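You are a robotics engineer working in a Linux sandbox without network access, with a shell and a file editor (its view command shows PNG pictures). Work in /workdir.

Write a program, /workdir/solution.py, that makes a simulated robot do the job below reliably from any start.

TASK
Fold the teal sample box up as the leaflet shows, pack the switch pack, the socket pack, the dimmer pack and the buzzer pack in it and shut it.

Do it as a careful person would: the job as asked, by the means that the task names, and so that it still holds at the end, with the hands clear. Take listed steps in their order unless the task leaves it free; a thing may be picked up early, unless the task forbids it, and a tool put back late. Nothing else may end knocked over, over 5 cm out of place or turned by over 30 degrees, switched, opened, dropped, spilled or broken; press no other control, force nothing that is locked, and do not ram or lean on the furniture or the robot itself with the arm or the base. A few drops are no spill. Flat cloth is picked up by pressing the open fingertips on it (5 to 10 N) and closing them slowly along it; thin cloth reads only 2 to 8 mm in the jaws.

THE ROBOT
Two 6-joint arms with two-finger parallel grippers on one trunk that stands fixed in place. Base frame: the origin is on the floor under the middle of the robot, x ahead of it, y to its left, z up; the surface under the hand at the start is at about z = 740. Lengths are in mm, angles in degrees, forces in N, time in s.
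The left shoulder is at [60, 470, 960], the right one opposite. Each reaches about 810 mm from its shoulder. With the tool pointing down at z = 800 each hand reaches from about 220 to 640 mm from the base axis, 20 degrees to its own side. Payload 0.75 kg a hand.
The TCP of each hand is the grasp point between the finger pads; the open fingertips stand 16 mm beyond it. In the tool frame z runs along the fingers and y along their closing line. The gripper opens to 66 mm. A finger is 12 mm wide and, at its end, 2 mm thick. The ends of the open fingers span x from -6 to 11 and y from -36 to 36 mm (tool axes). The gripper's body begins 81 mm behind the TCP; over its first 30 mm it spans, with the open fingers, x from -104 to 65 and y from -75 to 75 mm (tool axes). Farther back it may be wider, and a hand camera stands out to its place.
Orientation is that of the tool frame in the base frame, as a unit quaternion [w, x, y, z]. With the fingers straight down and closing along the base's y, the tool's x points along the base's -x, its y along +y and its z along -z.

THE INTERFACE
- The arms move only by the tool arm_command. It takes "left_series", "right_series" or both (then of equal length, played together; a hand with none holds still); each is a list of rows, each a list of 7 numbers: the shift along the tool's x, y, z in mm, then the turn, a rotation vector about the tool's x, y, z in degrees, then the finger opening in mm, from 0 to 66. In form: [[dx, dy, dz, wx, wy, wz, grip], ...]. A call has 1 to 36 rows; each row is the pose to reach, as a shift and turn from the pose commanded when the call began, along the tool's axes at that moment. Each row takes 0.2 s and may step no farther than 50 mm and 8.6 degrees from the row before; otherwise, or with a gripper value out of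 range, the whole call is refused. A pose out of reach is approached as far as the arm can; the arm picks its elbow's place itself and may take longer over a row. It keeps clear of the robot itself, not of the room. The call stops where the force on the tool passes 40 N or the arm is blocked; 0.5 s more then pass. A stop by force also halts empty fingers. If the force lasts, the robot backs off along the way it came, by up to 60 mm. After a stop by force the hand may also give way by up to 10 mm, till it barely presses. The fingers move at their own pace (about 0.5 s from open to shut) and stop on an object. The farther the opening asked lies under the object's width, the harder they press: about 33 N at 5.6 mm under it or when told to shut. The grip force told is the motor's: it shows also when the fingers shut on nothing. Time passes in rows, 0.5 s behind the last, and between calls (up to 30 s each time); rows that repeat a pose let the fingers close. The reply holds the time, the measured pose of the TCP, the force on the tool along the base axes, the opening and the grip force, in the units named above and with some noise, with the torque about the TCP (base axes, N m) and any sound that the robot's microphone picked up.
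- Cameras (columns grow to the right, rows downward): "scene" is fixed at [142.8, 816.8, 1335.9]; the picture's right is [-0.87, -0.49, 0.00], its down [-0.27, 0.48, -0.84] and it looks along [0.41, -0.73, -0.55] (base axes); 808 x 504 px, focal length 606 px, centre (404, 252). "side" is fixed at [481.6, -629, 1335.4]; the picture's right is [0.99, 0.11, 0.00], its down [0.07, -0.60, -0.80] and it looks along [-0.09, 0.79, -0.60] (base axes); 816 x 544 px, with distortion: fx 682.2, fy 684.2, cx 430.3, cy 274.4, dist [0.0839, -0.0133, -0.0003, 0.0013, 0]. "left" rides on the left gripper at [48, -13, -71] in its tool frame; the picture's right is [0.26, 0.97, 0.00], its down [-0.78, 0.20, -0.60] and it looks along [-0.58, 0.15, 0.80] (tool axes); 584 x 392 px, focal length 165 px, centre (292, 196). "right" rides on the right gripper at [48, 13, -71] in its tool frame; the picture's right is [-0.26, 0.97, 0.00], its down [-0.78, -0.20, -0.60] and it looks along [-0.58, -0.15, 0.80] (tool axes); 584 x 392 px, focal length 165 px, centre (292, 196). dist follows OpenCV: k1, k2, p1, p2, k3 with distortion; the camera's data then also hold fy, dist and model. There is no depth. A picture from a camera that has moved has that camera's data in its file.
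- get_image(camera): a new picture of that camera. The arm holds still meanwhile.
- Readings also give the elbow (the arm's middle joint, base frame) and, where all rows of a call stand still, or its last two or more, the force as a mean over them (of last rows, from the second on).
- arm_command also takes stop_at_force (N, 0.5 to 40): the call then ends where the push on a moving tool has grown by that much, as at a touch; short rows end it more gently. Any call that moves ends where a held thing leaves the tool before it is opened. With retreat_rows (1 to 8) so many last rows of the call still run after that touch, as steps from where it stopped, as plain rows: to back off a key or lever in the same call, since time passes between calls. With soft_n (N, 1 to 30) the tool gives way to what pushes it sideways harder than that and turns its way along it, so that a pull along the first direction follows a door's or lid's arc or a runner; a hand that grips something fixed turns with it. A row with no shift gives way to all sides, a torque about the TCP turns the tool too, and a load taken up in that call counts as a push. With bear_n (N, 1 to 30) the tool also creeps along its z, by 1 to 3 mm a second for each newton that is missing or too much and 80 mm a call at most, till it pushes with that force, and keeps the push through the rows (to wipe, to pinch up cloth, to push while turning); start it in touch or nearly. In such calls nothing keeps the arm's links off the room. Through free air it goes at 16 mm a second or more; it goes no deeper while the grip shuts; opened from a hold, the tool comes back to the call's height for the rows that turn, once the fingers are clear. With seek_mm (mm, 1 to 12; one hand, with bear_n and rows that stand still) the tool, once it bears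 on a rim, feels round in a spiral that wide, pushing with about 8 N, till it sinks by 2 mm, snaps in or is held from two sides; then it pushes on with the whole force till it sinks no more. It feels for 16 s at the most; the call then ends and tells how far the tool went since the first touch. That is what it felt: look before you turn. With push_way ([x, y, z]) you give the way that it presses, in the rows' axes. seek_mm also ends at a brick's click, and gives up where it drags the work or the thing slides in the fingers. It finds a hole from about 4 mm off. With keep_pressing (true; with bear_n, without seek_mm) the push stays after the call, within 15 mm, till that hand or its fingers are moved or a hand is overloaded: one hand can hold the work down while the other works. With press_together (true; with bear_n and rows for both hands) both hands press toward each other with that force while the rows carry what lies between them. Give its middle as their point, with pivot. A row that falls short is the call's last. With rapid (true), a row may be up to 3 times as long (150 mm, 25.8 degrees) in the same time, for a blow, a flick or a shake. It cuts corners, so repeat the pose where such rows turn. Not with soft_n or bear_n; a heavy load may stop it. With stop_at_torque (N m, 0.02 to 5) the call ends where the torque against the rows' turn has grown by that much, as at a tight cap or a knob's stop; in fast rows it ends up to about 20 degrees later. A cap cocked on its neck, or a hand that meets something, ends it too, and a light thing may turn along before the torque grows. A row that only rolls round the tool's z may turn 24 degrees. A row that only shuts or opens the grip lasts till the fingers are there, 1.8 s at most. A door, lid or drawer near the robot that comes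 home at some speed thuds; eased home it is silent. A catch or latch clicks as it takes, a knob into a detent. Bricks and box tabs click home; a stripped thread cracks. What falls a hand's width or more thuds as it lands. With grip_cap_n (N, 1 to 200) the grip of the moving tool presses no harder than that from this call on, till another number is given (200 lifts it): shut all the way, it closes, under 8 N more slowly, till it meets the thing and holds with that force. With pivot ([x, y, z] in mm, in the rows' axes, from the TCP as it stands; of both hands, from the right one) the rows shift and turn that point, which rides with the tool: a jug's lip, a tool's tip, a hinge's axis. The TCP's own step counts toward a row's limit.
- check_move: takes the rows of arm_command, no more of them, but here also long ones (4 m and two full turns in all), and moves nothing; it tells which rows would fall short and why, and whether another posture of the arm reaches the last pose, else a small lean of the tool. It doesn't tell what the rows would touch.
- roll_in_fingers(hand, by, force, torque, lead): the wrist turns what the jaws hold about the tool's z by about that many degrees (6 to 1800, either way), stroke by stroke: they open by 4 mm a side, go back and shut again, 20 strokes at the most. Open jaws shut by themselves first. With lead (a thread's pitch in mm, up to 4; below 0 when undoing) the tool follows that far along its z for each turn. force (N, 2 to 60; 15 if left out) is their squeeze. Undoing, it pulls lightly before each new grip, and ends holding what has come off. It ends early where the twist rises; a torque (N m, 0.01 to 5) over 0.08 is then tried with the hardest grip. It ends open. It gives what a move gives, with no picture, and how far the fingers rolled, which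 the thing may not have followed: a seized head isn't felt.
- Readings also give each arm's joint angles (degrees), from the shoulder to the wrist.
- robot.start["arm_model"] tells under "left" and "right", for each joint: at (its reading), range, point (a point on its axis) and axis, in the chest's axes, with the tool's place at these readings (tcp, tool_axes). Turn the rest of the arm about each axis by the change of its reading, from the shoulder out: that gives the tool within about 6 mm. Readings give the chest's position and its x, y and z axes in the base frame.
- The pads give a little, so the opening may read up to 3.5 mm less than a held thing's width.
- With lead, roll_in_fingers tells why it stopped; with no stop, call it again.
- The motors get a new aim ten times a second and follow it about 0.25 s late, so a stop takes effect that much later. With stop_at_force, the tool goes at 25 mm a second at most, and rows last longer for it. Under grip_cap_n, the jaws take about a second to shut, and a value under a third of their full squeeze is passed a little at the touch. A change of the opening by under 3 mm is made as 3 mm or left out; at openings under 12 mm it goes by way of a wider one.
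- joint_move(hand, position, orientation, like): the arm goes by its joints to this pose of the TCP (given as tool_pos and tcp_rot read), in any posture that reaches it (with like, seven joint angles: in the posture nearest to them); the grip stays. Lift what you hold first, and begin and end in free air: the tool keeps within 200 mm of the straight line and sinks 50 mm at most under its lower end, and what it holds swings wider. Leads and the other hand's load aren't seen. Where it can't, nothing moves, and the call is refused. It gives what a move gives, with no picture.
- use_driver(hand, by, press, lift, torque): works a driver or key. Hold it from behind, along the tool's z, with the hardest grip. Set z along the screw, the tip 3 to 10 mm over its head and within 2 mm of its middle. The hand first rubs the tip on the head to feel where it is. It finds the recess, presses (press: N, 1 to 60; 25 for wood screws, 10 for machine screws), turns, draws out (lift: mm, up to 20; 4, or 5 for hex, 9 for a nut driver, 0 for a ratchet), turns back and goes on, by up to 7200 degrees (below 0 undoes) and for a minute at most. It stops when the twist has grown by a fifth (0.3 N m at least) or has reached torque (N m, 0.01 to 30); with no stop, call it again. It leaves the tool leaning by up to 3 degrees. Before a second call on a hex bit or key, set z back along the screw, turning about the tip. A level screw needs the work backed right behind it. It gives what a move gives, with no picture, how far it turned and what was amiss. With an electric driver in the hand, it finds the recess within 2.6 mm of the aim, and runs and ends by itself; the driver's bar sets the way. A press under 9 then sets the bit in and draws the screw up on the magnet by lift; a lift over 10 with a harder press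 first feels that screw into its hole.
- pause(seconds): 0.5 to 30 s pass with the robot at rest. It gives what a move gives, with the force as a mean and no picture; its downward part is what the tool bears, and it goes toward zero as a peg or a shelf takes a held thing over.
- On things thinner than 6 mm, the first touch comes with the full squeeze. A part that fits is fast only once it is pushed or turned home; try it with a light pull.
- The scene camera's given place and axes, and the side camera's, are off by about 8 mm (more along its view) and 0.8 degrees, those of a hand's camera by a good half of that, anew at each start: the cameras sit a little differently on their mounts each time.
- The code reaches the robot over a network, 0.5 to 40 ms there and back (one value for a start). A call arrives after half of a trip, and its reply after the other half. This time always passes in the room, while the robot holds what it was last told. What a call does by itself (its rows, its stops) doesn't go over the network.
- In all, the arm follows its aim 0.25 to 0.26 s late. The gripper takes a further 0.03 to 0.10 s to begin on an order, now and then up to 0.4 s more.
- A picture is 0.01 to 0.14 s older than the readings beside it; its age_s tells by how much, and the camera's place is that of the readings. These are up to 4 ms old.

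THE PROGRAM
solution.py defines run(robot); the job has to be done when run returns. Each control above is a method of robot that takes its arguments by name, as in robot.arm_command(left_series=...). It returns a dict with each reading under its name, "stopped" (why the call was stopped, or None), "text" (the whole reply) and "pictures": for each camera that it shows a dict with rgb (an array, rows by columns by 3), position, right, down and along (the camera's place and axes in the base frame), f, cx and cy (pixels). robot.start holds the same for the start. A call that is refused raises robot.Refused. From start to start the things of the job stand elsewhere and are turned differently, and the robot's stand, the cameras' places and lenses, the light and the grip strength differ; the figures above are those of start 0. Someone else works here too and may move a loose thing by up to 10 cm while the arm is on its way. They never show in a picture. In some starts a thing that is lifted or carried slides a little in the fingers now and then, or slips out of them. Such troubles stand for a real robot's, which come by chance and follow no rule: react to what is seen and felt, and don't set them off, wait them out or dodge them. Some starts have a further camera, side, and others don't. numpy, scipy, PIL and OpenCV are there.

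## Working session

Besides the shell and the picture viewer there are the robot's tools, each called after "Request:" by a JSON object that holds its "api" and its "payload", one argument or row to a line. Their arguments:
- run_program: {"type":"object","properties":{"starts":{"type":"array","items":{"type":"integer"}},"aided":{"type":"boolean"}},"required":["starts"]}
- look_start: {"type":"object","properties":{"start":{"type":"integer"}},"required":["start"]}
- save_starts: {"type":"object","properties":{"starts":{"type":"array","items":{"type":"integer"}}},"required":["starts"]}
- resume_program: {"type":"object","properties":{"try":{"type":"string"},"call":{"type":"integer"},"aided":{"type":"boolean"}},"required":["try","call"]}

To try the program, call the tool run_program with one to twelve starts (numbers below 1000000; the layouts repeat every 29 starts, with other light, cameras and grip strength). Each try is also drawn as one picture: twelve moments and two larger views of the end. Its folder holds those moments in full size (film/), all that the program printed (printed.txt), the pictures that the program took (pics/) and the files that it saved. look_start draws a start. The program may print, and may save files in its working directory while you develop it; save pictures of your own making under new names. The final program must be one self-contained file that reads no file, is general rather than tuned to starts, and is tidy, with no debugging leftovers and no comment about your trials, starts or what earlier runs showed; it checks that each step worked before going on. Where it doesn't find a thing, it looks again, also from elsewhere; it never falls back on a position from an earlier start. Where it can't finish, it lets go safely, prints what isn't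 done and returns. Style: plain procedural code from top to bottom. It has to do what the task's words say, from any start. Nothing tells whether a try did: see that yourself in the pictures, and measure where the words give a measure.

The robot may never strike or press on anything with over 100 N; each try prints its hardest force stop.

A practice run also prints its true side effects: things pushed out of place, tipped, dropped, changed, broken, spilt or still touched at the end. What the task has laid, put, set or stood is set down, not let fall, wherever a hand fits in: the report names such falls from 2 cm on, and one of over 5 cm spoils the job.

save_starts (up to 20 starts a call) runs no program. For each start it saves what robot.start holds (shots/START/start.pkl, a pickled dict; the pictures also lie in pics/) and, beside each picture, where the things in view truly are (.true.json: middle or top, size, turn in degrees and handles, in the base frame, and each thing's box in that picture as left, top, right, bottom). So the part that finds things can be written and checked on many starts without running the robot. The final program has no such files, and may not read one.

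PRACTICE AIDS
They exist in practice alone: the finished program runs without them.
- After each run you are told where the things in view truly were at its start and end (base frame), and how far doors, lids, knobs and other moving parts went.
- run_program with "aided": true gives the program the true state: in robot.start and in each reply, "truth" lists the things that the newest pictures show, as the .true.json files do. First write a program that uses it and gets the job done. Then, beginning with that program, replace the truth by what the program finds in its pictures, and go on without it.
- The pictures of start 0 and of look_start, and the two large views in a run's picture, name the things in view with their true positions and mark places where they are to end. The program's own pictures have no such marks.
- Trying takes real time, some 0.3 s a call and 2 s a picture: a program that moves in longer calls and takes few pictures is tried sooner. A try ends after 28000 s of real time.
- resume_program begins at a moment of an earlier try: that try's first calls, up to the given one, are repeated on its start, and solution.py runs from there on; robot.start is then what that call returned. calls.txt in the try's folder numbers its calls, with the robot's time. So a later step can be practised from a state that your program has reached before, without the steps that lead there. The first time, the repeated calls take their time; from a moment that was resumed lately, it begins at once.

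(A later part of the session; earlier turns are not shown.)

```bash
cd /workdir/src; cat a_base.py b_move.py c_model.py
```

```text
"""Fold the teal sample box, pack the four packs in it and shut it.

Lengths are in mm, angles in degrees and forces in N. The box frame has its origin on the table under the middle of
the box's floor, y toward the lid and z up. A pose is (position, rotation, finger opening) of a tool.
"""
import functools
import itertools
import re

import cv2
import numpy as np
from scipy.ndimage import map_coordinates
from scipy.optimize import least_squares
from scipy.spatial.transform import Rotation

S = {}  # all that is known about the robot and the scene, filled in by run()


class GiveUp(Exception):
    """The job cannot go on; the text says why."""


# ---------------------------------------------------------------- geometry

EX, EY, EZ = np.eye(3)
TABLE = 740.0


def sin(a):
    return np.sin(np.radians(a))


def cos(a):
    return np.cos(np.radians(a))


def atan(y, x):
    return np.degrees(np.arctan2(y, x))


def wrap(a):
    return (a + 180) % 360 - 180


def norm(v):
    return np.linalg.norm(v, axis=-1)


def unit(v):
    v = np.asarray(v, float)
    return v / norm(v)[..., None]


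def rot(axis, a):
    """Rotation matrices about the coordinate axis 0, 1 or 2."""
    R = np.zeros(np.shape(a) + (3, 3))
    i, j = (axis + 1) % 3, (axis + 2) % 3
    R[..., axis, axis] = 1
    R[..., i, i] = R[..., j, j] = cos(a)
    R[..., j, i] = sin(a)
    R[..., i, j] = -sin(a)
    return R


def exp_rot(v):
    return Rotation.from_rotvec(np.radians(v)).as_matrix()


def log_rot(R):
    return np.degrees(Rotation.from_matrix(R).as_rotvec())


def frame(z, y):
    """The rotation with this z axis and, as nearly as may be, this y axis."""
    z = unit(z)
    y = unit(y - z * np.dot(y, z))
    return np.column_stack([np.cross(y, z), y, z])


def placed(points, spot):
    """Points of a thing's own frame in the base frame, when it lies on the table at spot = (x, y, yaw)."""
    return np.asarray(points) @ rot(2, spot[2]).T + [spot[0], spot[1], TABLE]


def placed_at_each(points, spots):
    return points @ np.swapaxes(rot(2, spots[:, 2]), 1, 2) + (spots * [1, 1, 0] + TABLE * EZ)[:, None]


def unplaced(points, spot):
    return (np.asarray(points) - [spot[0], spot[1], TABLE]) @ rot(2, spot[2])


def placed_pose(pose, spot):
    return placed(pose[0], spot), rot(2, spot[2]) @ pose[1], pose[2]


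def grid(*ranges):
    return np.array(list(itertools.product(*ranges)), float)


def beyond(polygon, points):
    """How far points lie outside a convex, anticlockwise polygon (below zero inside)."""
    along = unit(np.roll(polygon, -1, 0) - polygon)
    out = np.c_[along[:, 1], -along[:, 0]]
    return (points[..., :2] @ out.T - (polygon * out).sum(1)).max(-1)


def hull(points):
    return cv2.convexHull(np.asarray(points, np.float32)[:, :2].copy())[:, 0].astype(float)


def gaps_between(a, b):
    return np.sqrt(np.maximum((a * a).sum(1)[:, None] + (b * b).sum(1) - 2 * a @ b.T, 0))


def cuboid_distance(points, middle, half):
    return norm(np.maximum(np.abs(points - middle) - half, 0))


# ---------------------------------------------------------------- the arms

HANDS = ("left", "right")
OTHER = {"left": "right", "right": "left"}
SIDE = {"left": 1, "right": -1}
SHOULDER = {hand: np.array([60.0, 470 * SIDE[hand], 960]) for hand in HANDS}
UPPER, CRANK, FORE, WRIST = 300.0, 59.55, 300.0, 199.7
JOINT_LOW = np.array([-175, -104, 2, -175, -105, -175.0])
JOINT_HIGH = np.array([175, 70, 178, 175, 126, 175.0])
TIP = np.array([3.8, 0, 16])  # the middle of the fingertips' edge in the tool frame
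DOWN = np.diag([-1.0, 1, -1])
# Balls (x, y, z, radius) that cover one finger and the gripper's body with its cameras, in the tool frame.
FINGER = np.array([[3, 2, 8, 7], [1, 7, -12, 13], [0, 13, -34, 20], [0, 17, -58, 26]], float)
BODY = np.array([[0, y, -90, 23] for y in (-60, -30, 0, 30, 60)] + [
    [50, 0, -84, 24], [-90, 0, -120, 34], [-55, 0, -125, 27], [-10, 0, -120, 33], [0, 0, -160, 37], [0, 0, -200, 35]])
RADII = np.r_[FINGER[:, 3], FINGER[:, 3], BODY[:, 3], [31] * 5]
CHEST = (200, 835)  # front and top of the trunk's plate


def forward(hand, q):
    """The tool's position and rotation for any array of joint angles."""
    s, q = SIDE[hand], np.moveaxis(q, -1, 0)
    R = rot(2, -s * q[0]) @ rot(1, q[1])
    p = SHOULDER[hand] + R @ [CRANK, 0, UPPER]
    R = R @ rot(1, q[2] - 90)
    p = p + FORE * R[..., 0]
    R = R @ rot(0, -s * q[3]) @ rot(1, q[4]) @ rot(0, -s * q[5])
    return p + WRIST * R[..., 0], R @ rot(1, 90)


def inverse(hand, p, R):
    """Joint angles for any array of tool poses, the wrist's distance from the shoulder, and the elbow's place."""
    s = SIDE[hand]
    d = p - WRIST * R[..., 2] - SHOULDER[hand]
    azimuth, out, stretch = atan(d[..., 1], d[..., 0]), norm(d[..., :2]), norm(d)
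    upper = np.hypot(UPPER, CRANK)
    spread = np.arccos(np.clip((upper ** 2 + stretch ** 2 - FORE ** 2) / (2 * upper * stretch), -1, 1))
    rise = atan(d[..., 2], out) + np.degrees(spread)
    lift = 90 - rise - atan(CRANK, UPPER)
    dip = -atan(d[..., 2] - upper * sin(rise), out - upper * cos(rise))
    M = np.swapaxes(rot(2, azimuth) @ rot(1, dip), -1, -2) @ R @ rot(1, -90)
    q = np.stack([-s * azimuth, lift, dip - lift + 90, -s * atan(M[..., 1, 0], -M[..., 2, 0]),
                  np.degrees(np.arccos(np.clip(M[..., 0, 0], -1, 1))), -s * atan(M[..., 0, 1], M[..., 0, 2])], -1)
    elbow = SHOULDER[hand] + upper * np.stack([cos(rise) * cos(azimuth), cos(rise) * sin(azimuth), sin(rise)], -1)
    return q, stretch, elbow


def jacobian(hand, q, at=np.zeros(3)):
    p, R = forward(hand, q)
    p1, R1 = forward(hand, q + 0.01 * np.eye(6))
    return np.c_[p1 + R1 @ at - p - R @ at, log_rot(R1 @ R.T)].T / 0.01


def hand_balls(p, R, opening):
    """The middles of the balls that cover a hand, for any array of poses."""
    finger = FINGER[:, :3] + np.asarray(opening)[..., None, None] / 2 * EY
    body = np.broadcast_to(BODY[:, :3], finger.shape[:-2] + (len(BODY), 3))
    return p[..., None, :] + np.concatenate([finger, finger * [1, -1, 1], body], -2) @ np.swapaxes(R, -1, -2)


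def arm_balls(hand, p, R, opening):
    """The same with the forearm."""
    wrist, elbow = (p - WRIST * R[..., 2])[..., None, :], inverse(hand, p, R)[2][..., None, :]
    return np.concatenate([hand_balls(p, R, opening), wrist + (elbow - wrist) * np.c_[[.15, .3, .5, .75, 1]]], -2)


def ball_gap(a, b):
    """The least gap between two hands, each given as balls at one or more poses."""
    ra, rb = (np.resize(RADII[:x.shape[-2]], x.size // 3) for x in (a, b))
    return (gaps_between(a.reshape(-1, 3), b.reshape(-1, 3)) - ra[:, None] - rb).min()


def stacked(poses):
    return tuple(np.array(x, float) for x in zip(*poses))


def aim(point, z, y, opening, finger=0, squeeze=0):
    """The pose with tool axes z and y that has the middle between the fingertips, or finger +1 or -1, at point."""
    R = frame(z, np.asarray(y, float))
    return point - R @ (TIP + finger * opening / 2 * EY), R, max(opening - squeeze, 0)


def on_corner(pose):
    """The same with the lower corner of the fingertips at that point."""
    across = pose[1][:, 0]
    return shifted(pose, across * np.clip(across[2] * 30, -5, 5))


def shifted(pose, by, opening=None):
    return pose[0] + by, pose[1], pose[2] if opening is None else opening


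# ---------------------------------------------------------------- moving

GIVE = 0.0573 / np.radians([200, 220, 220, 60, 100, 20])  # degrees that each joint yields to a load


def slack_at(q):
    """From how far to how far friction and the arm's weight leave each joint off its command."""
    shoulder = 0.86 + 1.1 * sin(q[1] + 11) + 0.83 * sin(q[1] + q[2])
    return np.array([[-.14, .1, -.1, -.17, -.27, -.22], [.14, shoulder, .8, .17, .27, .22]])


def joints_at(hand, q, p, R, doubt):
    """Joint angles near q, by about this doubt, that bring the tool to a pose."""
    p0, R0 = forward(hand, q)
    weights = 1 / np.repeat([0.12, 0.06], 3)
    J, miss = jacobian(hand, q) * weights[:, None], np.r_[p - p0, log_rot(R @ R0.T)]
    return q + np.linalg.solve(J.T @ J + np.eye(6) / doubt ** 2, J.T @ (miss * weights))


def joint_reading(reply, hand):
    """The joint angles, made finer with the tool's pose that was read beside them."""
    R = Rotation.from_quat(np.roll(reply[hand + "_tcp_rot"], -1)).as_matrix()
    return joints_at(hand, np.delete(reply[hand + "_joint angles"], 2), reply[hand + "_tool_pos"], R, 0.035)


def rest_at(hand, q, sagged=True):
    S[hand].update(read=q, at=q, wanted=q, command=q - sagged * slack_at(q).mean(0), load=0)


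def wanted(hand):
    """The pose that the hand was last sent to."""
    return *forward(hand, S[hand]["wanted"] + S[hand]["offset"]), S[hand]["opening"]


def measured(hand):
    return *forward(hand, S[hand]["read"] + S[hand]["offset"]), S["reply"][hand + "_width"]


def tip_of(pose, finger=0):
    return pose[0] + pose[1] @ (TIP + finger * pose[2] / 2 * EY)


def in_steps(hand, poses, step, turn):
    p, R, _ = wanted(hand)
    path = []
    for p1, R1, opening in poses:
        swing = log_rot(R.T @ R1)
        count = max(1, int(np.ceil(max(norm(p1 - p) / step, norm(swing) / turn) - 1e-6)))
        path += [(p + (p1 - p) * k, R @ exp_rot(swing * k), opening) for k in np.arange(1, count + 1) / count]
        p, R = p1, R1
    return path


def rows_for(hand, path, push):
    """The rows that make the soft arm follow a path and push with a force, and the state that they end in."""
    arm = S[hand]
    p0, R0 = forward(hand, arm["command"])
    q, slack = arm["at"], np.clip(arm["at"] - arm["command"] + arm["load"], *slack_at(arm["at"]))
    rows, load = [], np.zeros(6)
    for p, R, opening in path:
        goal = np.clip(inverse(hand, p, R)[0] - arm["offset"], JOINT_LOW, JOINT_HIGH)
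        low, high = slack_at(goal)
        slack, q = np.clip(slack - 12 * (goal - q) * (high - low), low, high), goal
        if push is not None:
            load = jacobian(hand, q, TIP)[:3].T @ push * GIVE
            slack = np.clip(slack - 4 * load * (high - low), low, high)
        p, R = forward(hand, q - slack + load)
        rows.append([*((p - p0) @ R0), *log_rot(R0.T @ R), float(np.clip(opening, 0, 66))])
    return np.array(rows), dict(wanted=q, at=q, command=q - slack + load, load=load, opening=rows[-1][6])


def go(hand, poses, push=None, hold=0, step=22, turn=5.5, touching=False, carrying=False, **options):
    """Move a hand through poses of the base frame. False if it falls short or, when carrying, the load slips."""
    path = in_steps(hand, poses, step, turn)
    path += path[-1:] * hold
    arm, calls = S[hand], 0
    while path and calls < 12:
        rows, end = rows_for(hand, path[:30], push)
        jumps = np.diff(np.vstack([np.zeros(7), rows]), axis=0)
        parts = np.ceil(np.maximum(norm(jumps[:, :3]) / 46, norm(jumps[:, 3:6]) / 8.2) + 1e-9).astype(int)
        if parts.sum() > 36 and len(rows) > 1:
            count = max(1, (parts.cumsum() <= 36).sum())
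            (rows, end), jumps, parts = rows_for(hand, path[:count], push), jumps[:count], parts[:count]
        series = [(row - jump * k / n * np.r_[np.ones(6), 0]).tolist()
                  for row, jump, n in zip(rows, jumps, parts) for k in range(n)[::-1]]
        reply = S["reply"] = S["robot"].arm_command(**{hand + "_series": series}, **options)
        S["clicks"] += len(re.findall(r"click", " ".join(re.findall(r"heard:.*", reply["text"]))))
        stop, calls, before = reply["stopped"] or "", calls + 1, arm["read"]
        for either in HANDS:
            S[either]["read"] = joint_reading(reply, either)
        if not stop and "out of reach" in reply["text"]:
            rest_at(hand, arm["read"])
            arm.update(command=arm["command"] + end["load"], load=end["load"], opening=end["opening"])
            return False
        if stop:
            reset = "measured one" in stop
            for either in HANDS if reset else [hand]:
                rest_at(either, S[either]["read"], sagged=not reset)
            row = int(re.search(r"row (\d+)|$", stop)[1] or 1)
            arm["opening"] = series[min(row, len(series)) - 1][6]
            if carrying or "left the tool" not in stop:
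                return False
            path = path[min((parts.cumsum() < row).sum(), len(path) - 1):]
            continue
        arm.update(end)
        if push is None and not touching:
            q, slack, (low, high) = arm["read"], end["wanted"] - end["command"], slack_at(end["wanted"])
            dragged = ((slack <= low + 1e-6) | (slack >= high - 1e-6)) & (np.abs(q - before) > 0.2)
            arm.update(at=q, command=np.where(dragged, end["command"] + 0.7 * np.clip(q - end["wanted"], -.5, .5),
                                              q - np.clip(q - end["command"], low, high)))
        path = path[len(rows):]
    return not path


def settle(hand, within=0.8):
    """Repeat the last pose till the fingertips are there."""
    for _ in range(3):
        if norm(tip_of(measured(hand)) - tip_of(wanted(hand))) < within:
            break
        go(hand, [wanted(hand)])


def bear(hand, poses, most):
    """Take the fingertips down through poses against a load of at most so much. Gives the load; None if they stick."""
    push = -2 * EZ
    for pose in poses:
        for _ in range(5):
            go(hand, [pose], push=push, step=6)
            miss, J = tip_of(wanted(hand)) - tip_of(measured(hand)), jacobian(hand, S[hand]["read"], TIP)[:3]
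            push = np.clip(push + 0.7 * np.linalg.solve(J * GIVE @ J.T, miss), [-5, -5, -most], [5, 5, 0])
            if miss[2] > -4.5:
                break
        else:
            return None
    return push


def width(hand):
    return S["reply"][hand + "_width"]


# ---------------------------------------------------------------- the box and the packs

CARD = 3.0
LENGTH = {"left side": 50.2, "right side": 50.2, "inner wall": 49, "left wing": 42, "right wing": 42, "flap": 42}
PACK = np.array([54.0, 42, 30])
PACK_COLOURS = {  # hue, the spread of the hue, least saturation
    "switch pack": (220, 17, .3), "socket pack": (25, 12, .3), "dimmer pack": (268, 26, .2), "buzzer pack": (0, 12, .3)}
PACK_PLACES = ([34.5, 26], [-34.5, 26], [34.5, -23], [-34.5, -23])


def both_sides(half):
    return half + [(-x, y) for x, y in half[::-1]]


def blank():
    """The flat blank: name -> (parent, a point on its crease, the way from there across it, its outline)."""
    panels = {
        "floor": (None, (0, 69), (0, -1), both_sides([(84, -69), (84, 69)])),
        "front wall": ("floor", (0, -69), (0, -1), both_sides([(85, -119), (85, -69)])),
        "wall top": ("front wall", (0, -119), (0, -1), both_sides([(81.5, -126), (81.5, -119)])),
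        "inner wall": ("wall top", (0, -126), (0, -1), both_sides([(78.5, -175), (81.5, -126)])),
        "back wall": ("floor", (0, 69), (0, 1), both_sides([(84, 69), (84, 119.4)])),
        "lid": ("back wall", (0, 119.4), (0, 1), both_sides([(79.7, 119.4), (79.7, 247)])),
        "flap": ("lid", (0, 247), (0, 1), both_sides([(75, 247), (63.1, 289)]))}
    ear = [(87.5, 65.7), (132.3, 65.7), (132.3, 102.8), (122.3, 123), (87.5, 123)]
    wing = [(79.7, 124.9), (88.2, 127.1), (95.8, 132), (103.2, 139.5), (112.4, 153), (121.7, 171.2), (121.7, 224.1),
            (79.7, 240.7)]
    for side, s in (("left ", -1), ("right ", 1)):
        panels[side + "side"] = ("floor", (84 * s, 0), (s, 0), [(x * s, y) for x, y in (
            (84, -65.7), (134.2, -65.7), (134.2, 65.7), (84, 65.7))])
        panels[side + "back ear"] = (side + "side", (0, 65.7), (0, 1), [(x * s, y) for x, y in ear])
        panels[side + "front ear"] = (side + "side", (0, -65.7), (0, -1),
                                      [(x * s, -y - 3.5 * (y > 70)) for x, y in ear])
        panels[side + "wing"] = ("lid", (79.7 * s, 197), (s, 0), [(x * s, y) for x, y in wing])
    return {name: (parent, np.r_[at, CARD / 2], np.r_[way, 0.0], hull(outline))
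            for name, (parent, at, way, outline) in panels.items()}


PANELS = blank()
NAMES = list(PANELS)
FLAT = dict.fromkeys(NAMES, 0.0)  # crease angles; that of the floor is its tilt about the back wall's crease


def folded(angles):
    """For each panel the rotation and the shift that take its points from the flat blank to the box frame."""
    moves = {None: (np.eye(3), np.zeros(3))}
    for name, (parent, at, way, _) in PANELS.items():
        R, t = moves[parent]
        turn = rot(0, angles[name] * way[1]) if way[1] else rot(1, -angles[name] * way[0])
        moves[name] = (R @ turn, t + R @ (at - turn @ at))
    return np.array([moves[name][0] for name in NAMES]), np.array([moves[name][1] for name in NAMES])


def rim_samples():
    """Points along all panels' edges: panel, point, outward direction, and whether the edge is a cut one."""
    rows = []
    for i, (name, (_, _, _, outline)) in enumerate(PANELS.items()):
        creases = [(at, way) for child, (parent, at, way, _) in PANELS.items() if parent and name in (child, parent)]
        for a, b in zip(outline, np.roll(outline, -1, 0)):
            length, along = norm(b - a), unit(b - a)
            cut = not any(max(abs((end - at[:2]) @ way[:2]) for end in (a, b)) < 0.5 for at, way in creases)
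            count = int((length - 4) / 5) + 1
            for p in a + along * (2 + (np.arange(count)[:, None] + .5) / count * (length - 4)):
                tab = name == "inner wall" and p[1] < -174 and 27 < abs(p[0]) < 64
                if length > 8 and not tab:
                    rows.append((i, np.r_[p, CARD / 2], [along[1], -along[0], 0], cut))
    return [np.array(column) for column in zip(*rows)]


def face_samples():
    """Points spread over all panels: panel and point."""
    points = grid(np.arange(-128, 129, 16), np.arange(-167, 289, 16), [CARD / 2])
    return [np.array(column) for column in zip(*[
        (i, p) for i, name in enumerate(NAMES) for p in points[beyond(PANELS[name][3], points) < -3]])]


def carried_by(name):
    """Whether each panel turns with the crease of this one."""
    def hangs(panel):
        return panel is not None and (panel == name or hangs(PANELS[panel][0]))
    return np.array([hangs(panel) for panel in NAMES])


RIM_PANEL, RIM_POINT, RIM_OUT, RIM_CUT = rim_samples()
FACE_PANEL, FACE_POINT = face_samples()
CARRIED = np.array([carried_by(name) for name in NAMES])


def bent(moves, panels, points):
    """Points of the flat blank in the box frame."""
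    return np.einsum("nij,nj->ni", moves[0][panels], points) + moves[1][panels]


def card_points(angles):
    """Points all over the card, in the box frame."""
    return bent(folded(angles), np.r_[RIM_PANEL[::2], FACE_PANEL], np.r_[RIM_POINT[::2], FACE_POINT])


def rest_after(angle):
    """Where a crease springs back to after it was folded this far."""
    return max(0.63 * angle - 11, 0)


# ---------------------------------------------------------------- hand poses for each step, in the box frame

def lever_pose(name, way, inset, height, tilt, opening, squeeze=0):
    """One fingertip stands inset from a panel's crease, and the hand tilts so that the other one comes over it."""
    roll, along = way
    _, at, out, _ = PANELS[name]
    point = at * [1, 1, 0] + along * np.cross(EZ, out) - inset * out + height * EZ
    z, y = out * sin(tilt) - EZ * cos(tilt), out * cos(tilt) + EZ * sin(tilt)
    return aim(point, z, -roll * y, opening, roll, squeeze)


def lever_stroke(name, start, end):
    """The inset and the rows (panel angle, tilt, opening) that fold a panel as far as one grip can."""
    length = LENGTH[name]
    inset = min((63.2 if start < 12 else 61) - length * cos(start) - sin(start) * (1.5 - .114 * length), length + 4)
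    if name == "inner wall":  # pinning the narrow wall top at first keeps its crease from taking the bend
        inset = min(inset, 4.5 if start < 12 else 36)
    along, tilt, bite, rows = np.linspace(1, length, 50), -133 / (length + inset) * (start < 8), None, []
    for angle in np.arange(start, end + 1):
        x = along * cos(angle) + 1.5 * sin(angle) + inset
        z = along * sin(angle) - 1.5 * cos(angle) - (1 if angle < 12 else 1.5)
        if bite is None:
            bite = max(0, z[-1] * cos(tilt) - x[-1] * sin(tilt))
        elif angle - tilt < 60:
            tilt = atan(z[-1], x[-1]) - np.degrees(np.arcsin(bite / np.hypot(x[-1], z[-1])))
        else:
            tilt += np.clip(min(40, atan(z[33], x[33])) - tilt, -2, 1)
        depth, across = z * cos(tilt) - x * sin(tilt), x * cos(tilt) + z * sin(tilt)
        rows.append((angle, tilt, (across - .114 * depth)[depth >= min(0, depth.max())].max() - 1))
        if tilt > 41 or (inset < length and across[-1] < 18):
            break
    return inset, rows


def press_pose(way, height=0):
    """Shut fingertips on a point, with the hand leaning toward an azimuth."""
    point, azimuth, lean, roll = way
    R = rot(2, azimuth) @ rot(1, lean) @ DOWN @ rot(2, roll)
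    return on_corner(aim(np.add(point, height * EZ), R[:, 2], R[:, 1], 0))


def ear_pose(name, way, angle, opening=0, height=0):
    """A pinch on an ear of an upright side."""
    roll, lean = way
    sx, sy = PANELS[PANELS[name][0]][2][0], PANELS[name][2][1]
    out, face = np.array([-sx * sin(angle), sy * cos(angle), 0]), np.array([sx * cos(angle), sy * sin(angle), 0])
    point = [sx * 85, sy * 65.7, 27 + height] + 42 * out
    return aim(point, out * sin(lean) - EZ * cos(lean), roll * face, opening)


def front_pose(way, y, z, lean, opening=0, finger=0, squeeze=0):
    """Jaws across the front wall, leaning outward; finger 1 is the inner one."""
    roll, x, sway = way
    R = rot(1, sway) @ rot(0, lean)
    return aim(np.array([x, y, z]), -R[:, 2], roll * R[:, 1], opening, roll * finger, squeeze)


def roll_pose(way, y, z, lean, outer):
    """The inner fingertip at y and z, and the outer one at its own y."""
    return front_pose(way, y, z, lean, (y - outer) / cos(lean), 1)


def lift_pose(way, y, z):
    """The outer fingertip at y and z, with the inner wall standing between the jaws."""
    return front_pose(way, y, z, 40, 60, -1)


# The ways that lift the front wall by its far end, that stand it up with the inner wall over the ears, and that take
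# the inner wall down inside. The front wall stays short of upright, so that the sides can close in and the ears sink.
LIFT = [(-168, 5), (-130, 4.5), (-128.5, 10), (-127, 18), (-122, 27), (-113, 34), (-100, 39), (-87, 41), (-76, 41)]
STAND_UP = [(-140, 120, 42, -170), (-140, 61, 42, -170), (-100, 63, 42, -130), (-70, 66, 42, -100), (-43, 66, 42, -73.5)]
ROLL_DOWN = [(-42, 57, 33, -73.5), (-43, 49, 24, -73.5), (-46, 41, 12, -73), (-49, 35, 0, -73), (-52, 29, 0, -73)]


def seat_pose(way, height, aside=0):
    """Shut fingertips across the top of the rolled front wall."""
    roll, x, sway, lean = way
    R = rot(1, sway) @ rot(0, -lean)
    return aim(np.array([x, aside - 63, 55.5 + height]), -R[:, 2], roll * R[:, 0], 0)


def tip_up_pose(way, angle, opening=0, height=0):
    """A pinch on the front wall while the tray is tipped up about the back wall's crease."""
    p, R, _ = front_pose(way, -65.5, 16 + height, 0)
    at, turn = PANELS["floor"][1], rot(0, -angle)
    return at + turn @ (p - at), turn @ R, opening


def wall_pose(way, opening=0, height=0):
    """A pinch on an upright wall, to slide the box by."""
    name, along, roll, sway = way
    _, at, out, _ = PANELS[name]
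    side = np.cross(EZ, out)
    point = at * [1, 1, 0] + along * side + (18 + height) * EZ - out * (3.5 if name == "front wall" else -1)
    return aim(point, -side * sin(sway) - EZ * cos(sway), roll * out, opening)


def lid_hand(way, y, z, tilt, opening, finger):
    """Jaws across the back wall, leaning back; finger 1 is the rear one."""
    roll, x = way
    return aim(np.array([x, y, z]), rot(0, -tilt) @ -EZ, roll * rot(0, -tilt) @ EY, opening, roll * finger)


def lid_pose(way, back, lid, along):
    """The front finger on the outside of the lid, so far along it, with the back wall and the lid at these angles."""
    point = np.array([69, CARD / 2]) + sum(length * np.array([cos(a), sin(a)]) for length, a in (
        (50.4, back), (along, back + lid), (2.5, back + lid - 90)))
    return lid_hand(way, *point, 35, 66, -1)


def corner_pose(way, tilt, behind=0):
    """The rear finger behind the back wall, and the front one tilted down on the lid."""
    return lid_hand(way, 71.5 + behind, 38 + behind / 2, tilt, 60 + behind, 1)


def guide_pose(way, y, z):
    """The helping hand's fingertips, from the front: before the front wall or the lid's flap."""
    roll, azimuth = way
    R = rot(2, azimuth) @ rot(1, 45) @ DOWN
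    return aim(np.array([0, y, z]), R[:, 2], roll * R[:, 1], 24 * (azimuth == -90))


def squared(way):
    """The grip on a pack once the shutting jaws have turned it square to them."""
    return 90 * round(way[0] / 90), way[1]


def pack_width(way):
    return PACK[round(way[0] / 90) % 2] + abs(way[0] - squared(way)[0]) * 0.6


def pack_pose(way, height=0, spare=12):
    """A grip on a pack, in the pack's frame; turn 0 and 180 take it by its length."""
    turn, lean = way
    R = rot(2, turn + 90) @ rot(1, lean) @ DOWN
    point = (height + 12) * EZ + 8 * sin(lean) * (rot(2, turn + 90) @ -EX)
    return aim(point, R[:, 2], R[:, 1], pack_width(way) + spare)
```

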